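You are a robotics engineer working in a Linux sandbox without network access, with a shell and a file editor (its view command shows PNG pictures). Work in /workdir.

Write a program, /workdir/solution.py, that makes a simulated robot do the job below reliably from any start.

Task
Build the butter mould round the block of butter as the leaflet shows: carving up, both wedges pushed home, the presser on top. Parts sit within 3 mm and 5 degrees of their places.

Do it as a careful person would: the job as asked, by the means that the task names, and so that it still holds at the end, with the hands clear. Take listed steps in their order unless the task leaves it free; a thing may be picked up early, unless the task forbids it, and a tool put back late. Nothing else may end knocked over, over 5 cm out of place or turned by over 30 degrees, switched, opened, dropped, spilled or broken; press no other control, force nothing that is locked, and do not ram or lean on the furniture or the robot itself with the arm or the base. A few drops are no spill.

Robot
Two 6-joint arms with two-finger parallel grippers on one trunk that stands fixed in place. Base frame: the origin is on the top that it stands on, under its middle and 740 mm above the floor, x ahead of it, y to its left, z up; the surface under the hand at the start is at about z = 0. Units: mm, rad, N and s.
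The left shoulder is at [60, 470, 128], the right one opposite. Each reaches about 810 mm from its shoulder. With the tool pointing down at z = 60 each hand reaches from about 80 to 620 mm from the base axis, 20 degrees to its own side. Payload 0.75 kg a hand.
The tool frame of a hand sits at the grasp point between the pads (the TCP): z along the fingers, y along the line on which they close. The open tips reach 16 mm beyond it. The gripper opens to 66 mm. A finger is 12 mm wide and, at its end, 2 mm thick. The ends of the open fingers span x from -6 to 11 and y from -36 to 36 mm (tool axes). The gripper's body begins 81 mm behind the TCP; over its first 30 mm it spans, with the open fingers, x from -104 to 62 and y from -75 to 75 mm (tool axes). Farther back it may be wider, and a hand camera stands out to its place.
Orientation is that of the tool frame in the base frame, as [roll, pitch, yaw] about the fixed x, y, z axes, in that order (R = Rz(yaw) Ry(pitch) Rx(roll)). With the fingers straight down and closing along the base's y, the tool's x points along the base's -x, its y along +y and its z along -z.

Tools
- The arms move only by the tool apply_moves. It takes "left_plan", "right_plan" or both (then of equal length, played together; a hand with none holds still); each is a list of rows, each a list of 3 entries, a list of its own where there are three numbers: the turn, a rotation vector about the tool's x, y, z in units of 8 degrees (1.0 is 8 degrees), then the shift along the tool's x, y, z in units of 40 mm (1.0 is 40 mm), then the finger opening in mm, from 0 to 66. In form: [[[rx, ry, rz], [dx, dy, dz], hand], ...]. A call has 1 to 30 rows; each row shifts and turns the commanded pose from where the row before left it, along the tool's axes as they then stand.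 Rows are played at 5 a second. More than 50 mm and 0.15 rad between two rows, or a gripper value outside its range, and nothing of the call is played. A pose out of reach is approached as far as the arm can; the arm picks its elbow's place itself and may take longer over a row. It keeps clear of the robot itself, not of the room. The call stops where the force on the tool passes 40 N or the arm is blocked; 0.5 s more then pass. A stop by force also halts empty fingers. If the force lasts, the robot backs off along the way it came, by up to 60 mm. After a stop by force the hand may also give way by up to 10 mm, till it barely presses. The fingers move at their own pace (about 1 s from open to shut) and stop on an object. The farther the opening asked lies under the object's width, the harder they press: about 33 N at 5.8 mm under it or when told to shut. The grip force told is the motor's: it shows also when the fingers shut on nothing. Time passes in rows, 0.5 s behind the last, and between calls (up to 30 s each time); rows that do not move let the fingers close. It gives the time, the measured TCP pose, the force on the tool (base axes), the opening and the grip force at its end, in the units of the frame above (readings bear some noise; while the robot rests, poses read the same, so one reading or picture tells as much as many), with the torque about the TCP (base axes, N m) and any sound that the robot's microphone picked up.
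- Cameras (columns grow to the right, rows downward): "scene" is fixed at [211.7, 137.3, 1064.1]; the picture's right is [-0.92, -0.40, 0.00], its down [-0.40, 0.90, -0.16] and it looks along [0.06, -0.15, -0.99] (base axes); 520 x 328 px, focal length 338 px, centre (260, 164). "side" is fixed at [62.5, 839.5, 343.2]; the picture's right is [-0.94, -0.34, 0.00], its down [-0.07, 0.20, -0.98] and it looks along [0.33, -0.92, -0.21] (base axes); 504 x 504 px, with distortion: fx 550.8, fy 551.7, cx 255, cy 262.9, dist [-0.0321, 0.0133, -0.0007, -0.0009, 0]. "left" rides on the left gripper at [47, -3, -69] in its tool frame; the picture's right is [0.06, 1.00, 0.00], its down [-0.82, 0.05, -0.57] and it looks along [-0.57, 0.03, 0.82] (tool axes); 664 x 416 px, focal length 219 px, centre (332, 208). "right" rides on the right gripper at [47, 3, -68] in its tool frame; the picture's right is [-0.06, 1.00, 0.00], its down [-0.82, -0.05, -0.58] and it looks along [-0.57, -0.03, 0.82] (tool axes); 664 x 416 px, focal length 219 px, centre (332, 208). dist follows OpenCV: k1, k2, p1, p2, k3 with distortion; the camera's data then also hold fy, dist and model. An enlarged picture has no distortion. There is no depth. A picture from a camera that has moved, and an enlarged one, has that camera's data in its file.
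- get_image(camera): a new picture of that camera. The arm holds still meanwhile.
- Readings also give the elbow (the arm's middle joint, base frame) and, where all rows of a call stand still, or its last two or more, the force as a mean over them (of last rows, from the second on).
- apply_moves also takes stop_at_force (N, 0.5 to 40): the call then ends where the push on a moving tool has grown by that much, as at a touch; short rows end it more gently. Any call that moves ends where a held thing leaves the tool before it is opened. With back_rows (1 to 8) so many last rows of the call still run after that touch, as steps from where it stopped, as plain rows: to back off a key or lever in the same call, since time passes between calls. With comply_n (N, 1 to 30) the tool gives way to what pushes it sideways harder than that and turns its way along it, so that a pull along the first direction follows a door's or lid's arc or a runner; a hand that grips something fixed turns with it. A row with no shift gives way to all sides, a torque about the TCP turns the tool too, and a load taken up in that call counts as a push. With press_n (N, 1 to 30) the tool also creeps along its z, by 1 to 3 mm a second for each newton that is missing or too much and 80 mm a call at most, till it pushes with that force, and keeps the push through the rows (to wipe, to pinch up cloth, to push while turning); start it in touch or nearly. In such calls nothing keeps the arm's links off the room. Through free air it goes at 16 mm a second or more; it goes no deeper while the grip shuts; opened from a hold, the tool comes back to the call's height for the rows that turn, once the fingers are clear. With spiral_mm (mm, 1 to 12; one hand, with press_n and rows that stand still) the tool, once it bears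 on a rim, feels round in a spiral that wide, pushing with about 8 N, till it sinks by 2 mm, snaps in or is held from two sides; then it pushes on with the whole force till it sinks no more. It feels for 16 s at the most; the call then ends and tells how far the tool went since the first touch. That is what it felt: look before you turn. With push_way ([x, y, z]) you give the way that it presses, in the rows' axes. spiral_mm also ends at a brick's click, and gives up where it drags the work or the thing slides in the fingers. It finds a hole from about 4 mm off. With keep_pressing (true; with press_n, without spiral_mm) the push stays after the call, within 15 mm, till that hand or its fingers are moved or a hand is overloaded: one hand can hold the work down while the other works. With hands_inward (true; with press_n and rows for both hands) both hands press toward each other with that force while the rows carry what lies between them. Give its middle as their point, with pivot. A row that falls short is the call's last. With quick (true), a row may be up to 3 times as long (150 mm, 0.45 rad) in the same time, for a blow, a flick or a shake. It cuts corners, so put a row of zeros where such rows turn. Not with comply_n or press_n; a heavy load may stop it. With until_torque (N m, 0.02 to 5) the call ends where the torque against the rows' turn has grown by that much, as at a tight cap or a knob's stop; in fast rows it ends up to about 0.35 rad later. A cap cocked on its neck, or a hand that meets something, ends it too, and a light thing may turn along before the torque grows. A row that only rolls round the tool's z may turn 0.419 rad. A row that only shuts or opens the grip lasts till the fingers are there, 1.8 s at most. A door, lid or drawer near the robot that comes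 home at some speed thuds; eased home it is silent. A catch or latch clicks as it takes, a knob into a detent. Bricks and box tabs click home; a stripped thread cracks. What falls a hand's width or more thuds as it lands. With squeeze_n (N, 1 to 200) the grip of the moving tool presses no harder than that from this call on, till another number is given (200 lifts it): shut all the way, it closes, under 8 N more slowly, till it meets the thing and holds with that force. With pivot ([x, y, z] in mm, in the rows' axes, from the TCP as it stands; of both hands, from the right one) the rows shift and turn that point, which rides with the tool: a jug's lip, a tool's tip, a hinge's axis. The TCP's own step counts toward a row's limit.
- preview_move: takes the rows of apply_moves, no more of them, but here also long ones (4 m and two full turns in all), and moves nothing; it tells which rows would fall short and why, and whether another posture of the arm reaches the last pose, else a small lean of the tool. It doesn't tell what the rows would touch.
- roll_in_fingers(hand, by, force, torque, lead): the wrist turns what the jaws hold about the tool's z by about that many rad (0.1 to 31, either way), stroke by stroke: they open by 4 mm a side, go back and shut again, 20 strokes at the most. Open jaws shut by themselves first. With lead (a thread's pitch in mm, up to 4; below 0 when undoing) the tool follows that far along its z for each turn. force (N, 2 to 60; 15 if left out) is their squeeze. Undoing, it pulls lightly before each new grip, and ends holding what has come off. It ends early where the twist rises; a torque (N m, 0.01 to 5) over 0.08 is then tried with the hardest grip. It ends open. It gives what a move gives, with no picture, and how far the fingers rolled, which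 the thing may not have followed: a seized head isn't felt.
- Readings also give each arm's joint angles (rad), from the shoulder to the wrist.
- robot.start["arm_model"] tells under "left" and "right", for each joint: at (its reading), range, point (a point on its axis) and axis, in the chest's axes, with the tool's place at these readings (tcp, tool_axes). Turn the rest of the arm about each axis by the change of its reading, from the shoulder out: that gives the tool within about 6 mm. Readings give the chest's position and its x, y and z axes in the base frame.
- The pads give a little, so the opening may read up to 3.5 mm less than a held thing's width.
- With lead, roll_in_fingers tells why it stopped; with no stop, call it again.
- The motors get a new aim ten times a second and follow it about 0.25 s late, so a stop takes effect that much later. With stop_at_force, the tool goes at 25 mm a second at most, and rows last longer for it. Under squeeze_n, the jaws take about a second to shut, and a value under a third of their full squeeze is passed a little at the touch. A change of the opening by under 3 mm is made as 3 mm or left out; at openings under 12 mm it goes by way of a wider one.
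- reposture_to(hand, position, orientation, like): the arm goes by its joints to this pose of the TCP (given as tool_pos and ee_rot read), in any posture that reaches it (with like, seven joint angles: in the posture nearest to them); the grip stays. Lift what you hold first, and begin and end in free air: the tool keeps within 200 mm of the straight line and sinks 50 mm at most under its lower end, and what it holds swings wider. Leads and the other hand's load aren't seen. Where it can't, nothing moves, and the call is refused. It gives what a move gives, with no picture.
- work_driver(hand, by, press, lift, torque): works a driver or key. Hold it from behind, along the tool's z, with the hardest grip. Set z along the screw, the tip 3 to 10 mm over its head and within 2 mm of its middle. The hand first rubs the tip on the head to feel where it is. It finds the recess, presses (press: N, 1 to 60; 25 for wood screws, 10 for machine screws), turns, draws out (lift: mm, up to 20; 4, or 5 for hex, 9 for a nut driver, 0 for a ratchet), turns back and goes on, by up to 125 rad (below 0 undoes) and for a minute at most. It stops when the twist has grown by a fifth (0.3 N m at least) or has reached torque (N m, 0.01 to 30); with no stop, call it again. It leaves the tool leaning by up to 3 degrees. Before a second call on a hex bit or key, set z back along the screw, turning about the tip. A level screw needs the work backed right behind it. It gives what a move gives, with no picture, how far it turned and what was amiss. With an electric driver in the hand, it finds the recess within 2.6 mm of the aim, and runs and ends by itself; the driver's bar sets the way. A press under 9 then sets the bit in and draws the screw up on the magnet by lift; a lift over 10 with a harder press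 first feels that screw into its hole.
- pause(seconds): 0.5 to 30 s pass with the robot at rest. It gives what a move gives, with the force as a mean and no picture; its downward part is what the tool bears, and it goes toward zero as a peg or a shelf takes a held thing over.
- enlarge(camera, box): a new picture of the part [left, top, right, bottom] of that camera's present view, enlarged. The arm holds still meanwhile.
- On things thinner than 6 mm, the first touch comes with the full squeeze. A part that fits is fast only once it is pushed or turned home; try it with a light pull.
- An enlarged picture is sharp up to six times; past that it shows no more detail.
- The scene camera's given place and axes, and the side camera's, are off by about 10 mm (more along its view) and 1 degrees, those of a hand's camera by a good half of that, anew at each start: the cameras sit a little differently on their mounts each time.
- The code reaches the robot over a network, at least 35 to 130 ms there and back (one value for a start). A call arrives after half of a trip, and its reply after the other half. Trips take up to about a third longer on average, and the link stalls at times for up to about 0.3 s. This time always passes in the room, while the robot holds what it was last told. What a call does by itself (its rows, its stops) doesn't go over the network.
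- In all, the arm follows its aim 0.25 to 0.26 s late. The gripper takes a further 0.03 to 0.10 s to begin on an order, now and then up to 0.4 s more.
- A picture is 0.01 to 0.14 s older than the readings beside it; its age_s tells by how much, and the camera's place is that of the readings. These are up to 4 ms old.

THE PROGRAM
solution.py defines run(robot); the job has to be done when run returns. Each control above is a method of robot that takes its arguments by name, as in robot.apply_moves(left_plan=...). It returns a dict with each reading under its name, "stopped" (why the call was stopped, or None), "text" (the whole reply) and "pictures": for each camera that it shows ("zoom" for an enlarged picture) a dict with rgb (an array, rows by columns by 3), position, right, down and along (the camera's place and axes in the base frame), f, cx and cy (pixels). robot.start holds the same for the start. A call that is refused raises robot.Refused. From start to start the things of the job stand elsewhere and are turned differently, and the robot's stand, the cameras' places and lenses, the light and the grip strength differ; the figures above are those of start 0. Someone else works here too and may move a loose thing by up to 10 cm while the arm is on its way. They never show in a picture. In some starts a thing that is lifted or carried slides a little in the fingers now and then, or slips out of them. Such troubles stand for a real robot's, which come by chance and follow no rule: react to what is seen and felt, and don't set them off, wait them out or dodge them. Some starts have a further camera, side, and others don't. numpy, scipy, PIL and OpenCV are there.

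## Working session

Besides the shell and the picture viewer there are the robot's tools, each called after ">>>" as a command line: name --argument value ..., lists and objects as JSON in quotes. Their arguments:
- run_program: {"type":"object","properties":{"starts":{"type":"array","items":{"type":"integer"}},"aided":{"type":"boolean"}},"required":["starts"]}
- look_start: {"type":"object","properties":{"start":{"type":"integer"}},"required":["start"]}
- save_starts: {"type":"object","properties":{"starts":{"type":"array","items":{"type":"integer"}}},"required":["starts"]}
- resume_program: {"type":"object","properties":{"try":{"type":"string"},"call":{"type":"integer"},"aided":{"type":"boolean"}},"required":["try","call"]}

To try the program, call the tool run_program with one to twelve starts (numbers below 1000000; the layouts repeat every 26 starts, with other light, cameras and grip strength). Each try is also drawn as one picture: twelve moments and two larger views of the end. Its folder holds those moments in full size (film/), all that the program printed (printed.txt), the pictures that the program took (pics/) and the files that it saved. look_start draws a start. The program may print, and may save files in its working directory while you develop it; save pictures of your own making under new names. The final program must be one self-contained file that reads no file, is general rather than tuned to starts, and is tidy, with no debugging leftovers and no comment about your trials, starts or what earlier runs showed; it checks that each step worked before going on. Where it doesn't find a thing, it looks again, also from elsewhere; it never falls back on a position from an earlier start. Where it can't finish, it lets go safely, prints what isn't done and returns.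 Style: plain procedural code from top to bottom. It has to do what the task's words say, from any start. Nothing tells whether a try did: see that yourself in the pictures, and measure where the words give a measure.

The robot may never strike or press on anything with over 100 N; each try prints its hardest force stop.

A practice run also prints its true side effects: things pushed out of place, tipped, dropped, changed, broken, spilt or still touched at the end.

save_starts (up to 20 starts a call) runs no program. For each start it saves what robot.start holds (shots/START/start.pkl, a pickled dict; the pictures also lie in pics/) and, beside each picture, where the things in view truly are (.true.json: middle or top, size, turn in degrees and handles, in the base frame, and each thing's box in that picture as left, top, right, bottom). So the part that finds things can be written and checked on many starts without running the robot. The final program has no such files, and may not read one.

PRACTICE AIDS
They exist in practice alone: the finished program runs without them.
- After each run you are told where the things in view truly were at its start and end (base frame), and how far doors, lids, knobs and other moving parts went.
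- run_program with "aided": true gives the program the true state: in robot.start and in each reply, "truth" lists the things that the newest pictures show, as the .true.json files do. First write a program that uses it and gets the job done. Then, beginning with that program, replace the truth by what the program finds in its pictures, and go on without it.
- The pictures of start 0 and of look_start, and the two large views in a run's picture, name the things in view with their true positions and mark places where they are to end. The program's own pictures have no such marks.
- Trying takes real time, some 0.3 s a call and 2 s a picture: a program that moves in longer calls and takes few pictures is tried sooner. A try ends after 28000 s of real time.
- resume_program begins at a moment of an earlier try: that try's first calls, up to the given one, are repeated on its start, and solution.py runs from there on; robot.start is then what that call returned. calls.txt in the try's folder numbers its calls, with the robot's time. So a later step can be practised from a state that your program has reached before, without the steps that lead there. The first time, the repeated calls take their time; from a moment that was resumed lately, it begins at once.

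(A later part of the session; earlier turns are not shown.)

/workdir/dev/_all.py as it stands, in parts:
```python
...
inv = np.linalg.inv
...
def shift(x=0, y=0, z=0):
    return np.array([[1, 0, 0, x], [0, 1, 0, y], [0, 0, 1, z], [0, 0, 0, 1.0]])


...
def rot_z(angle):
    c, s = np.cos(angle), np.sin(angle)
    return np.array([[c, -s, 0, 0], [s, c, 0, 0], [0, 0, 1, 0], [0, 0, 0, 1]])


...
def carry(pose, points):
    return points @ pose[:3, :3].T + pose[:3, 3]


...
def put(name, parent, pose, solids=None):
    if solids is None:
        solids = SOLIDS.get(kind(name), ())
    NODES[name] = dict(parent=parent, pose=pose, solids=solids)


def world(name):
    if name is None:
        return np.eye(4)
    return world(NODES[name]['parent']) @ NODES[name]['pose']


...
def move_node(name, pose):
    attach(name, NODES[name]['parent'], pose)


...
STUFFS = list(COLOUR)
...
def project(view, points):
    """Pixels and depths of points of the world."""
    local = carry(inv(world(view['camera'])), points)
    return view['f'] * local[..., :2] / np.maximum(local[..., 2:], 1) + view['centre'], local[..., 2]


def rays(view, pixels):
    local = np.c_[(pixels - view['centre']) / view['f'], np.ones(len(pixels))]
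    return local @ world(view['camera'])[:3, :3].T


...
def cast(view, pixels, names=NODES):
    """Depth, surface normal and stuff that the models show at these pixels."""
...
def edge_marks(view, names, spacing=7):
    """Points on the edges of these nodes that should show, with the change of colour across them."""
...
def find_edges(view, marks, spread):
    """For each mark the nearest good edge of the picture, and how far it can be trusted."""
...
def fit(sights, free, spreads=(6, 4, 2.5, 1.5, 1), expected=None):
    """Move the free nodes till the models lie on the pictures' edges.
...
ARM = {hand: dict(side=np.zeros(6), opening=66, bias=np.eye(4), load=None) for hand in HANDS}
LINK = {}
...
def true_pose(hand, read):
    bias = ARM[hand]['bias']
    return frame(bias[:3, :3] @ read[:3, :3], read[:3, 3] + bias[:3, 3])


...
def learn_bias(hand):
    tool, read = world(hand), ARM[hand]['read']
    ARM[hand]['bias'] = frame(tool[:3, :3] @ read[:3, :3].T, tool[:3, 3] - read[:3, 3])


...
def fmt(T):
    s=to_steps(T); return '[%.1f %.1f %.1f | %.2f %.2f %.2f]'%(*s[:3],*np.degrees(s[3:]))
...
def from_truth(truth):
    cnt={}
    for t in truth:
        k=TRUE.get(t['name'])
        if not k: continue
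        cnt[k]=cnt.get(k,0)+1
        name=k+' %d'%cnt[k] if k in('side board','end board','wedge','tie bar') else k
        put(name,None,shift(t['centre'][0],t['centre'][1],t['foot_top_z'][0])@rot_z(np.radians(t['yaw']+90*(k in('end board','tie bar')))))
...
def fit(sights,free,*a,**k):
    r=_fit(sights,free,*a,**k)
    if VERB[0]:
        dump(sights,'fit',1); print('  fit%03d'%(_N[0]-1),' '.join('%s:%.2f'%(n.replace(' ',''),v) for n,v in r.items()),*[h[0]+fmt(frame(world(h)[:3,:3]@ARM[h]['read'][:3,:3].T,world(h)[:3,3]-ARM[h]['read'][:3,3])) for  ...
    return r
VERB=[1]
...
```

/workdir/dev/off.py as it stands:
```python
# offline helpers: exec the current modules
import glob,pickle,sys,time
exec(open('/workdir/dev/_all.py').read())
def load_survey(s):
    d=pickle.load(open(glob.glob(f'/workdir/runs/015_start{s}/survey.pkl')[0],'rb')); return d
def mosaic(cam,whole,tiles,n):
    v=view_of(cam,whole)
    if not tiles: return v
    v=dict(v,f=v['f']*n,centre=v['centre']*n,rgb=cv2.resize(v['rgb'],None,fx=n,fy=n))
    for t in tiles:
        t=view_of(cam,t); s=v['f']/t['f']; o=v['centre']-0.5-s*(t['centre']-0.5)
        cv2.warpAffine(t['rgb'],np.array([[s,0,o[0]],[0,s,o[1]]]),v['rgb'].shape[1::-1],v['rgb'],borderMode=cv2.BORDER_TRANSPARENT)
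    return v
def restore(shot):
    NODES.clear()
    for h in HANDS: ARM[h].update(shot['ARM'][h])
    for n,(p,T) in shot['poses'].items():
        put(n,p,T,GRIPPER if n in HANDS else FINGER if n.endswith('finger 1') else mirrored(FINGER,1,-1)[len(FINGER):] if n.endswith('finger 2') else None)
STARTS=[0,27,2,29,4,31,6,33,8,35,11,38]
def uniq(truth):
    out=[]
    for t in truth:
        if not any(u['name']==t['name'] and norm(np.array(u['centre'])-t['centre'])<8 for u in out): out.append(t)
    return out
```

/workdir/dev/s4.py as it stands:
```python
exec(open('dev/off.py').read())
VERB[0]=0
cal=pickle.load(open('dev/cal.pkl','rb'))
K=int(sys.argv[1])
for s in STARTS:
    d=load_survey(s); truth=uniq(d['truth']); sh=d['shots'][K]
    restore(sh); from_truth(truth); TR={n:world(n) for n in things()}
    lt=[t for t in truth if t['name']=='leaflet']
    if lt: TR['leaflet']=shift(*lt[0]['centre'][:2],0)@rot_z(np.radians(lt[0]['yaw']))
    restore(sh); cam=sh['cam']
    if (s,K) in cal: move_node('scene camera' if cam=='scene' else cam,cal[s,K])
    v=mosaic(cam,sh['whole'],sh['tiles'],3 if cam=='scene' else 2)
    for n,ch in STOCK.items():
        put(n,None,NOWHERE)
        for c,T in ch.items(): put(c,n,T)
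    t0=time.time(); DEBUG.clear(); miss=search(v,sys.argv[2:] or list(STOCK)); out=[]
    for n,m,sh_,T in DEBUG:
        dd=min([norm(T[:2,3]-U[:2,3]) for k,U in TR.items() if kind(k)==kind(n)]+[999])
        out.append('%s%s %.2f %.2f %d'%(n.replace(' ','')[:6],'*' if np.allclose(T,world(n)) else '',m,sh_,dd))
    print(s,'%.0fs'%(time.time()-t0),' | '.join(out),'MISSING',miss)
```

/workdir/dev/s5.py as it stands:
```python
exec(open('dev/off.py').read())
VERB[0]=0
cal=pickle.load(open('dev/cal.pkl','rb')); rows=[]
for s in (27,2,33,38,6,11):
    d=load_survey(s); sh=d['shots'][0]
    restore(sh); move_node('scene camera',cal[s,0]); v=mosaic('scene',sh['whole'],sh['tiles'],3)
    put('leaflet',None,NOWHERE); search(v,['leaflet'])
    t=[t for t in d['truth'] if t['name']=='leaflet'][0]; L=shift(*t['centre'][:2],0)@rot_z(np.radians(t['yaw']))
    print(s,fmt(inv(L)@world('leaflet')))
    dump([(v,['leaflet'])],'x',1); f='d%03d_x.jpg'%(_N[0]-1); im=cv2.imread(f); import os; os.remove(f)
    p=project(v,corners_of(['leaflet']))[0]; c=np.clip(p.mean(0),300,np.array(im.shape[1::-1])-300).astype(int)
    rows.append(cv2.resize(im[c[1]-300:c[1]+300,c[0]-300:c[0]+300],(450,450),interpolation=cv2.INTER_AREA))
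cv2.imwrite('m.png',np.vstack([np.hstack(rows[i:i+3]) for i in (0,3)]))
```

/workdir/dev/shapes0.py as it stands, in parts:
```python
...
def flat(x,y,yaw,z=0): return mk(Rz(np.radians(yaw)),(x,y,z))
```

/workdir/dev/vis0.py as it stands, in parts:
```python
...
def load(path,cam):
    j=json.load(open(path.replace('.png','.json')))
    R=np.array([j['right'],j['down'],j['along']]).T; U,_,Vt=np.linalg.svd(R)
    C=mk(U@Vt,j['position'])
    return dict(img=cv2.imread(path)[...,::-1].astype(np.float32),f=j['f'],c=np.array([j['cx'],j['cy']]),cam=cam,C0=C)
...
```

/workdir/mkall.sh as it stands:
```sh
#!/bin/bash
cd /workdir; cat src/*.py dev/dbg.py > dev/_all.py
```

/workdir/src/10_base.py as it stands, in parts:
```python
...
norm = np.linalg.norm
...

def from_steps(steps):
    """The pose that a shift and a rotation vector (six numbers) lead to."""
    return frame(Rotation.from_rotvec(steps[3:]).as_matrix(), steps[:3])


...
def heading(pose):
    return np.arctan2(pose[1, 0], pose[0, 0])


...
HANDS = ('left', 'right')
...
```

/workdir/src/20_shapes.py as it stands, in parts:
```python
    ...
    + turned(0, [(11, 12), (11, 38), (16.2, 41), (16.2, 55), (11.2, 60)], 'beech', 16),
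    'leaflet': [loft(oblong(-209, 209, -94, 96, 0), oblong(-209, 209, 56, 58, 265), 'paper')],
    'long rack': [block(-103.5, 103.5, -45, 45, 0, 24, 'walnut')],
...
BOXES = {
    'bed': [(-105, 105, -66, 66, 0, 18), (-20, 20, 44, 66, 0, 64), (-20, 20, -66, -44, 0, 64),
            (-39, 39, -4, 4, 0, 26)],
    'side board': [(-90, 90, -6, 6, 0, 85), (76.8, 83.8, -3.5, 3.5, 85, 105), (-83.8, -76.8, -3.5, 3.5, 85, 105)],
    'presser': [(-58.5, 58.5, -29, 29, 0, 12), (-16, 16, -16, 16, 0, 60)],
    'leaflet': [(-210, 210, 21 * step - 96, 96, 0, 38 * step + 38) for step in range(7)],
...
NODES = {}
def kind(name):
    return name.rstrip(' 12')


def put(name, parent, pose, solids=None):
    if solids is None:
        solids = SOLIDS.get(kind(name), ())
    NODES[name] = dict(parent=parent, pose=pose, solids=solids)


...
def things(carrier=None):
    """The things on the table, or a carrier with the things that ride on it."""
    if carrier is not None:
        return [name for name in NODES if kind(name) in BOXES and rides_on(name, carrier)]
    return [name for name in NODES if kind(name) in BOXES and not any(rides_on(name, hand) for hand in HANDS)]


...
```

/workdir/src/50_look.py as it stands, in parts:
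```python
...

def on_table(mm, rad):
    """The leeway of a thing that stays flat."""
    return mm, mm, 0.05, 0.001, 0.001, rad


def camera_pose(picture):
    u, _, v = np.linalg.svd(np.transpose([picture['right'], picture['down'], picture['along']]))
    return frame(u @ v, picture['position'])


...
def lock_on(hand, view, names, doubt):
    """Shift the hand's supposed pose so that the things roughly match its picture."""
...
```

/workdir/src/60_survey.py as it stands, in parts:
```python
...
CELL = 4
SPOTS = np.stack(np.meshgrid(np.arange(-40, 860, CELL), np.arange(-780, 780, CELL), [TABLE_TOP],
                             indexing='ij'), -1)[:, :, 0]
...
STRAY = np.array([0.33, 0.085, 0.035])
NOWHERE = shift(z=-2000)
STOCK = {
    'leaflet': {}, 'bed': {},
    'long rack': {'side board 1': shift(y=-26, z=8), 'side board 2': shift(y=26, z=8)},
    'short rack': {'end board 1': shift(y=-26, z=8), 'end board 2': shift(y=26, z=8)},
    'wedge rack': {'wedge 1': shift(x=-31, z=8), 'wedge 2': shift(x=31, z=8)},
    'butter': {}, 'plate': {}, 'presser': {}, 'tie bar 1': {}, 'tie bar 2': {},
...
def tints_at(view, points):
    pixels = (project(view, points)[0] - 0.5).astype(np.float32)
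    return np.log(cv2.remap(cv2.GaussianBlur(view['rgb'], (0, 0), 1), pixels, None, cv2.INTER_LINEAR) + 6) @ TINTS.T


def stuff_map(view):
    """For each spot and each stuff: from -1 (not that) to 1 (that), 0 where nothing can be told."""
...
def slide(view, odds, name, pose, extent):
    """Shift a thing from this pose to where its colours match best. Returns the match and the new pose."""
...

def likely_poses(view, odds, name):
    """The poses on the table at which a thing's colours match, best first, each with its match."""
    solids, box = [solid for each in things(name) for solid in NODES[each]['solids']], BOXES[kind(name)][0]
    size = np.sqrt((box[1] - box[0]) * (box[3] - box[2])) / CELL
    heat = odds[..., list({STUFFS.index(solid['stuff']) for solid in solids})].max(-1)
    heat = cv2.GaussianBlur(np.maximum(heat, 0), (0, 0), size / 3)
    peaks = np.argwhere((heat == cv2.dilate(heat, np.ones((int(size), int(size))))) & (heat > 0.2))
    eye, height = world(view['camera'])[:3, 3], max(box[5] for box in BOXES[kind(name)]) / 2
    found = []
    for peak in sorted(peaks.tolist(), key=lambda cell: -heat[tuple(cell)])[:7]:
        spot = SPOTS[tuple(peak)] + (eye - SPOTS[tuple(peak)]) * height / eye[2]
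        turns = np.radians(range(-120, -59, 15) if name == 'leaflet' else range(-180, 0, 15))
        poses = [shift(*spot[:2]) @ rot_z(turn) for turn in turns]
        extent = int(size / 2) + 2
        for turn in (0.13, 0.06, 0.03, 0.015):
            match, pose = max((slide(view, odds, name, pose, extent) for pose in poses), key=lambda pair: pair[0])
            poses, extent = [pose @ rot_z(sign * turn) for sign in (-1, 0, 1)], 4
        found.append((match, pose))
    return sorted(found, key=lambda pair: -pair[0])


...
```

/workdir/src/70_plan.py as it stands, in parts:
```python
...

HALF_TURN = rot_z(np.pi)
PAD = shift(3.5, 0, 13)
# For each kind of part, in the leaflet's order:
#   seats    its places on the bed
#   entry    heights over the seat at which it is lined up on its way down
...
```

View /workdir/m.png

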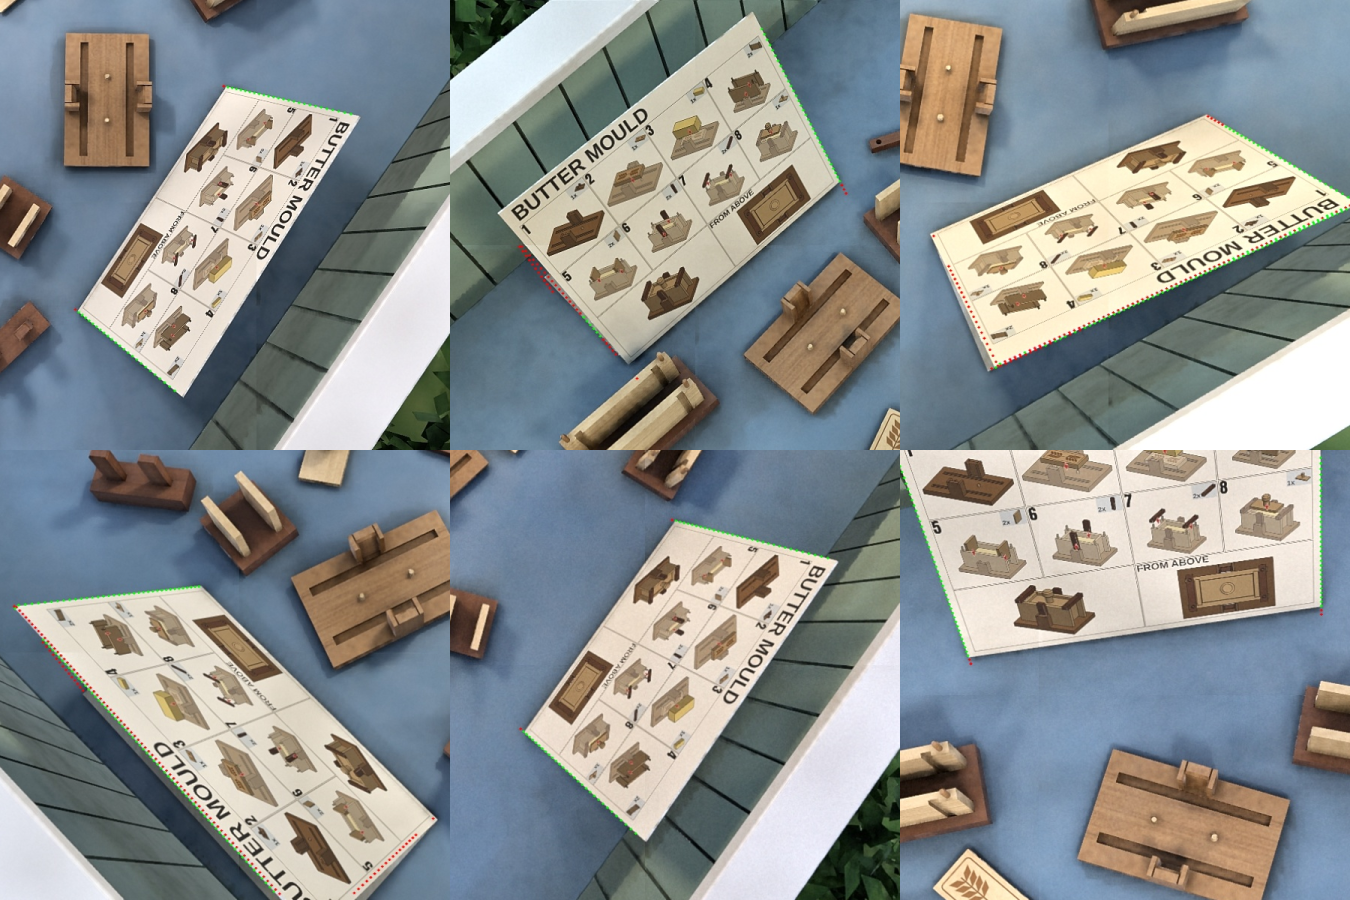

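```bash
cd /workdir; sed -i "s/loft(oblong(-209, 209, -94, 96, 0), oblong(-209, 209, 56, 58, 265), 'paper')/loft(oblong(-210, 210, -95, -94.9, 2), oblong(-210, 210, 53, 53.1, 264), 'paper')/" src/20_shapes.py; ./mkall.sh; python3 dev/s5.py;  python3 dev/s4.py 0 leaflet | cut -c1-60
```

```text
27 [0.7 2.8 0.0 | -0.00 -0.00 0.15]
2 [0.1 -0.3 0.0 | -0.00 -0.01 -0.57]
33 [-0.8 2.1 0.0 | -0.01 0.01 0.28]
38 [0.2 0.9 0.0 | -0.02 -0.01 -1.09]
6 [-0.4 -1.3 0.0 | 0.01 0.01 0.38]
11 [-0.7 -0.2 0.0 | -0.00 0.01 0.32]
0 1s leafle 0.44 0.12 999 MISSING ['leaflet']
27 1s leafle* 0.80 0.52 2 MISSING []
2 1s leafle* 0.48 0.64 0 MISSING []
29 1s leafle* 0.39 0.80 999 MISSING []
4 1s leafle* 0.53 0.59 999 MISSING []
31 1s leafle* 0.42 0.72 1 MISSING []
6 1s leafle* 0.56 0.61 1 MISSING []
33 1s leafle* 0.71 0.47 2 MISSING []
8 1s leafle 0.47 0.28 26 MISSING ['leaflet']
35 1s leafle* 0.41 0.66 1 MISSING []
11 1s leafle* 0.44 0.75 0 MISSING []
38 1s leafle* 0.56 0.50 0 MISSING []
```

```bash
cd /workdir; cat > dev/s6.py <<'E'
exec(open('dev/off.py').read())
VERB[0]=0
cal=pickle.load(open('dev/cal.pkl','rb')); rows=[]
V=[]
for s in (27,2,33,38,6,8,31,35):
    d=load_survey(s); sh=d['shots'][0]
    restore(sh); move_node('scene camera',cal[s,0]); v=mosaic('scene',sh['whole'],sh['tiles'],3)
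    t=[t for t in d['truth'] if t['name']=='leaflet'][0]; L=shift(*t['centre'][:2],0)@rot_z(np.radians(t['yaw']))
    put('leaflet',None,L)
    m=edge_marks(v,['leaflet']); e,tr=find_edges(v,m,6); eye=world('scene camera')[:3,3]
    r=rays(v,e)@L[:3,:3]; o=carry(inv(L),eye)
    top=(m['point'][:,2]>263)&(tr>.3); bot=(m['point'][:,2]<3)&(tr>.3)
    print(s,'eye',o.round(),'top y at z264: %.1f'%np.median(o[1]+r[top,1]*(264-o[2])/r[top,2]),'slope %.2f'%np.median(r[top,1]/r[top,2]),'bottom y at z2: %.1f'%np.median(o[1]+r[bot,1]*(2-o[2])/r[bot,2]),'slope %.2f'%np.median(r[bot,1]/r[bot,2]))
E
python3 dev/s6.py
```

```text
27 eye [ 147. -167. 1444.] top y at z264: 55.8 slope -0.19 bottom y at z2: -96.4 slope -0.05
2 eye [-285. -680. 1385.] top y at z264: 56.0 slope -0.66 bottom y at z2: -95.2 slope -0.42
33 eye [ 244.  -78. 1158.] top y at z264: 56.2 slope -0.15 bottom y at z2: -96.9 slope 0.02
38 eye [-253.  -40. 1062.] top y at z264: 55.4 slope -0.12 bottom y at z2: -97.1 slope 0.05
6 eye [ 138. -277. 1155.] top y at z264: 55.7 slope -0.37 bottom y at z2: -96.2 slope -0.16
8 eye [-344. -733. 1445.] top y at z264: 56.2 slope -0.67 bottom y at z2: -95.6 slope -0.44
31 eye [-226. -710. 1415.] top y at z264: 56.1 slope -0.67 bottom y at z2: -94.8 slope -0.44
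35 eye [-178. -696. 1381.] top y at z264: 56.5 slope -0.67 bottom y at z2: -94.9 slope -0.44
```

```bash
cd /workdir; sed -i "s/loft(oblong(-210, 210, -95, -94.9, 2), oblong(-210, 210, 53, 53.1, 264), 'paper')/loft(oblong(-210, 210, -96.7, -96.6, 5.5), oblong(-210, 210, 56, 56.1, 264), 'paper')/" src/20_shapes.py
python3 - <<'E'
p='src/60_survey.py'; s=open(p).read()
s=s.replace("NOWHERE = shift(z=-2000)","NOWHERE = shift(z=-2000) @ rot_z(-np.pi / 2)")
a=s.index("def likely_poses"); 
s=s[:a]+'''def likely_poses(view, odds, name, former):
    """The poses on the table at which a thing's colours match, best first, each with its match."""
    solids, box = [solid for each in things(name) for solid in NODES[each]['solids']], BOXES[kind(name)][0]
    size = np.sqrt((box[1] - box[0]) * (box[3] - box[2])) / CELL
    heat = odds[..., list({STUFFS.index(solid['stuff']) for solid in solids})].max(-1)
    heat = cv2.GaussianBlur(np.maximum(heat, 0), (0, 0), size / 3)
    peaks = np.argwhere((heat == cv2.dilate(heat, np.ones((int(size), int(size))))) & (heat > 0.2))
    eye, height = world(view['camera'])[:3, 3], max(box[5] for box in BOXES[kind(name)]) / 2
    turns = heading(former) + np.radians(range(-30, 31, 15) if name == 'leaflet' else range(-90, 90, 15))
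    found = []
    for peak in sorted(peaks.tolist(), key=lambda cell: -heat[tuple(cell)])[:7]:
        spot = SPOTS[tuple(peak)] + (eye - SPOTS[tuple(peak)]) * height / eye[2]
        poses, extent = [shift(*spot[:2]) @ rot_z(turn) for turn in turns], int(size / 2) + 2
        for turn in (0.13, 0.06, 0.03, 0.015, 0):
            match, pose = max((slide(view, odds, name, pose, extent) for pose in poses), key=lambda pair: pair[0])
            poses, extent = [pose @ rot_z(sign * turn) for sign in (-1, 0, 1)], 4
        found.append((match, pose))
    return sorted(found, key=lambda pair: -pair[0])


def is_carved(view, name):
    """Whether both ends of a plate's top are patterned."""
    spots = np.stack(np.meshgrid(np.arange(22, 46), np.arange(-16, 17), [15]), -1)[:, :, 0]
    return min(tints_at(view, carry(world(name), spots * (sign, 1, 1)))[..., 0].std() for sign in (-1, 1)) > 0.1


def see_grooves(view, board):
    """Turn a side board's model round if the notches of its grooves show on its other face."""
    spots = np.array([[[x + step, y, 85] for x in (-65, 65) for step in (-2, 0, 2)] for y in (-3.5, 3.5)])
    notched, plain = tints_at(view, carry(world(board), spots))[..., 0].mean(1)
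    DEBUG.append((board, round(plain - notched, 2), 0, world(board)))
    if notched > plain + 0.05:
        NODES[board].update({key: NODES[board][key] @ HALF_TURN for key in ('pose', 'home')})


def search(view, wanted):
    """Look for these things in a picture of the table. Returns the ones that it does not show well."""
    odds = stuff_map(view)
    former = {name: world(name) for name in wanted}
    for name in wanted:
        move_node(name, NOWHERE)
    missing = []
    for name in wanted:
        unexplained = cast(view, project(view, SPOTS.reshape(-1, 3))[0])[2].reshape(SPOTS.shape[:2]) == 0
        best = (0.7 if name == 'leaflet' else 1.15, NOWHERE)
        for match, pose in likely_poses(view, odds * unexplained[..., None], name, former[name])[:3]:
            move_node(name, pose)
            if match + 0.9 < best[0] or name in ('plate', 'presser') and is_carved(view, name) != (name == 'plate'):
                continue
            share = fit([(view, things(name))], {name: leeway(name, 6)}, (8, 6, 4, 2.5, 1.5))['all']
            DEBUG.append((name, round(match, 2), round(share, 2), world(name)))
            if match + share > best[0]:
                best = (match + share, world(name))
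        move_node(name, best[1])
        if best[1] is NOWHERE:
            missing.append(name)
        for board in things(name):
            if kind(board) == 'side board' and name == 'long rack' and name not in missing:
                see_grooves(view, board)
    for name in missing:
        move_node(name, former[name])
    return missing


def align_cameras(scene, views):
    """Make the scene camera and the hands agree on where the things are."""
    names = [name for name in things() if world(name)[2, 3] > -10]
    free = {name: leeway(name, 30) for name in names if NODES[name]['parent'] is None}
    free |= {hand: (4, 4, 6, 0.04, 0.04, 0.04) for hand in views} | {'scene camera': (10, 10, 20, 0.017, 0.017, 0.017)}
    expected = {hand: ARM[hand]['read'] for hand in views}
    expected['scene camera'] = camera_pose(LINK['robot'].start['pictures']['scene'])
    sights = [(scene, names)]
    for hand, view in views.items():
        for doubt in (70, 15):
            lock_on(hand, view, names, doubt)
        if fit([(view, names)], {hand: (20, 20, 20, 0.1, 0.1, 0.1)}, (12, 8, 6, 4, 2.5))['all'] > 0.4:
            sights.append((view, names))
        else:
            move_node(hand, true_pose(hand, ARM[hand]['read']))
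            expected[hand] = world(hand)
    fit(sights, free, (6, 4, 2.5, 1.5), expected)
    for hand in views:
        learn_bias(hand)
DEBUG=[]
'''
open(p,'w').write(s)
p='src/50_look.py'; s=open(p).read()
s=s.replace('''def on_table(mm, rad):
    """The leeway of a thing that stays flat."""
    return mm, mm, 0.05, 0.001, 0.001, rad
''','''def on_table(mm, rad):
    """The leeway of a thing that stays flat."""
    return mm, mm, 0.05, 0.001, 0.001, rad


def leeway(name, mm):
    """How far a thing on the table may be from where it is thought to be. The butter may rest on its slab's rim."""
    return (mm, mm, 3, 0.07, 0.04, mm / 80) if name == 'butter' else (mm, mm, 0.05, 0.001, 0.001, mm / 80)
''')
open(p,'w').write(s)
p='src/70_plan.py'; s=open(p).read(); s=s.replace("HALF_TURN = rot_z(np.pi)\n",""); open(p,'w').write(s)
p='src/10_base.py'; s=open(p).read(); s=s.replace("def from_steps(","HALF_TURN = rot_z(np.pi)\n\n\ndef from_steps("); open(p,'w').write(s)
p='src/20_shapes.py'; s=open(p).read(); s=s.replace("dict(parent=parent, pose=pose, solids=solids)","dict(parent=parent, pose=pose, home=pose, solids=solids)"); open(p,'w').write(s)
E
./mkall.sh; cat > dev/s7.py <<'E'
exec(open('dev/off.py').read())
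VERB[0]=0
cal=pickle.load(open('dev/cal.pkl','rb'))
class R: pass
for s in STARTS[int(sys.argv[1])::2]:
    d=load_survey(s); truth=uniq(d['truth']); sh=d['shots'][0]; LINK['robot']=R; R.start=d['start']
    restore(sh); from_truth(truth); TR={n:world(n) for n in things()}
    restore(sh); v=mosaic('scene',sh['whole'],sh['tiles'],3)
    for n,ch in STOCK.items():
        put(n,None,NOWHERE)
        for c,T in ch.items(): put(c,n,T)
    def err(): 
        e=[min([norm(world(n)[:2,3]-U[:2,3]) for k,U in TR.items() if kind(k)==kind(n)]+[999]) for n in things() if n!='leaflet']; e=[x for x in e if x<500]; return '%.0f/%.0f'%(np.mean(e),max(e))
    t0=time.time(); DEBUG.clear(); miss=search(v,list(STOCK)); e0=err(); t1=time.time()
    views={}
    for k in (2,4):
        q=d['shots'][k]; h=q['cam']; ARM[h].update(q['ARM'][h]); NODES[h]['pose']=q['poses'][h][1]; views[h]=mosaic(h,q['whole'],q['tiles'],2)
    align_cameras(v,views)
    print(s,'%.0f+%.0fs'%(t1-t0,time.time()-t1),'MISSING',miss,'err',e0,'->',err(),'grooves',[x[1] for x in DEBUG if 'side' in x[0]],'lock',[ '%.2f'%views[h]['marks']['good'].mean() for h in HANDS],[fmt(ARM[h]['bias']) for h in HANDS],'min',min(x[1]+x[2] for x in DEBUG if 'side' not in x[0] and x[0]!='leaflet' and x[2]>.45))
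E
python3 dev/s7.py 0 > /tmp/o0 2>&1 & python3 dev/s7.py 1 > /tmp/o4 2>&1; wait; cat /tmp/o0 /tmp/o4
```

```text
0 7+4s MISSING [] err 27/33 -> 2/3 grooves [np.float64(0.43), np.float64(0.57)] lock ['0.93', '0.86'] ['[0.6 -4.8 -1.1 | -0.24 -0.67 0.05]', '[1.2 -0.1 -1.0 | 0.81 0.45 3.43]'] min 1.45
2 5+5s MISSING [] err 28/30 -> 6/7 grooves [np.float64(0.46), np.float64(0.6)] lock ['0.88', '0.89'] ['[1.4 -2.6 -1.0 | -1.63 0.67 2.72]', '[2.5 3.3 0.7 | 3.58 1.24 -1.00]'] min 1.45
4 5+5s MISSING [] err 23/31 -> 4/5 grooves [np.float64(0.48), np.float64(0.99)] lock ['0.89', '0.91'] ['[-0.8 -1.3 -0.6 | -2.58 1.06 -1.03]', '[-1.1 6.1 -0.4 | 2.00 0.54 0.38]'] min 1.35
6 7+5s MISSING [] err 14/17 -> 2/4 grooves [np.float64(0.57), np.float64(0.68)] lock ['0.92', '0.86'] ['[0.5 -5.0 -1.1 | 0.19 -0.97 -1.91]', '[1.9 6.5 -2.4 | -0.24 -4.01 1.93]'] min 1.42
8 7+6s MISSING [] err 26/29 -> 4/6 grooves [np.float64(0.41), np.float64(0.65)] lock ['0.92', '0.90'] ['[0.0 -0.3 0.2 | -1.60 2.08 -0.04]', '[1.8 2.5 0.6 | 2.59 1.59 3.59]'] min 1.37
11 5+5s MISSING [] err 20/28 -> 2/5 grooves [np.float64(0.53), np.float64(0.69)] lock ['0.93', '0.83'] ['[3.2 -4.1 -2.1 | 0.04 -0.94 3.36]', '[-1.2 3.5 -0.8 | 1.65 -0.34 -0.22]'] min 1.4100000000000001
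27 6+4s MISSING [] err 11/13 -> 2/3 grooves [np.float64(0.85), np.float64(1.05)] lock ['0.92', '0.92'] ['[0.2 3.7 0.1 | 0.23 2.51 -0.75]', '[0.9 -4.4 0.1 | -0.13 1.71 -1.34]'] min 1.38
29 7+4s MISSING [] err 19/21 -> 4/5 grooves [np.float64(0.51), np.float64(0.61)] lock ['0.91', '0.87'] ['[1.0 -4.5 -0.8 | -0.15 -1.36 1.62]', '[-3.0 2.8 -1.2 | 0.78 -2.10 -0.22]'] min 1.42
31 6+5s MISSING ['butter'] err 20/24 -> 4/5 grooves [np.float64(0.52), np.float64(0.66)] lock ['0.93', '0.92'] ['[-0.3 2.7 -1.4 | 1.26 -0.54 -2.31]', '[0.0 0.6 0.6 | 0.32 0.87 5.04]'] min 1.4100000000000001
33 7+5s MISSING [] err 22/24 -> 5/8 grooves [np.float64(0.48), np.float64(1.06)] lock ['0.93', '0.94'] ['[2.2 -0.5 -0.7 | 2.50 0.18 3.53]', '[1.1 -4.1 -1.6 | -1.79 -1.19 1.32]'] min 1.19
35 7+3s MISSING [] err 28/30 -> 2/3 grooves [np.float64(0.39), np.float64(0.62)] lock ['0.91', '0.89'] ['[-1.2 7.2 0.0 | 1.33 3.66 -2.16]', '[3.0 -2.3 -1.2 | -2.11 0.07 0.68]'] min 1.3900000000000001
38 5+4s MISSING [] err 10/17 -> 1/3 grooves [np.float64(0.77), np.float64(1.58)] lock ['0.88', '0.90'] ['[5.6 -3.0 -0.8 | 2.95 -4.55 0.93]', '[-2.0 2.8 -0.5 | 2.15 0.77 2.63]'] min 1.37
```

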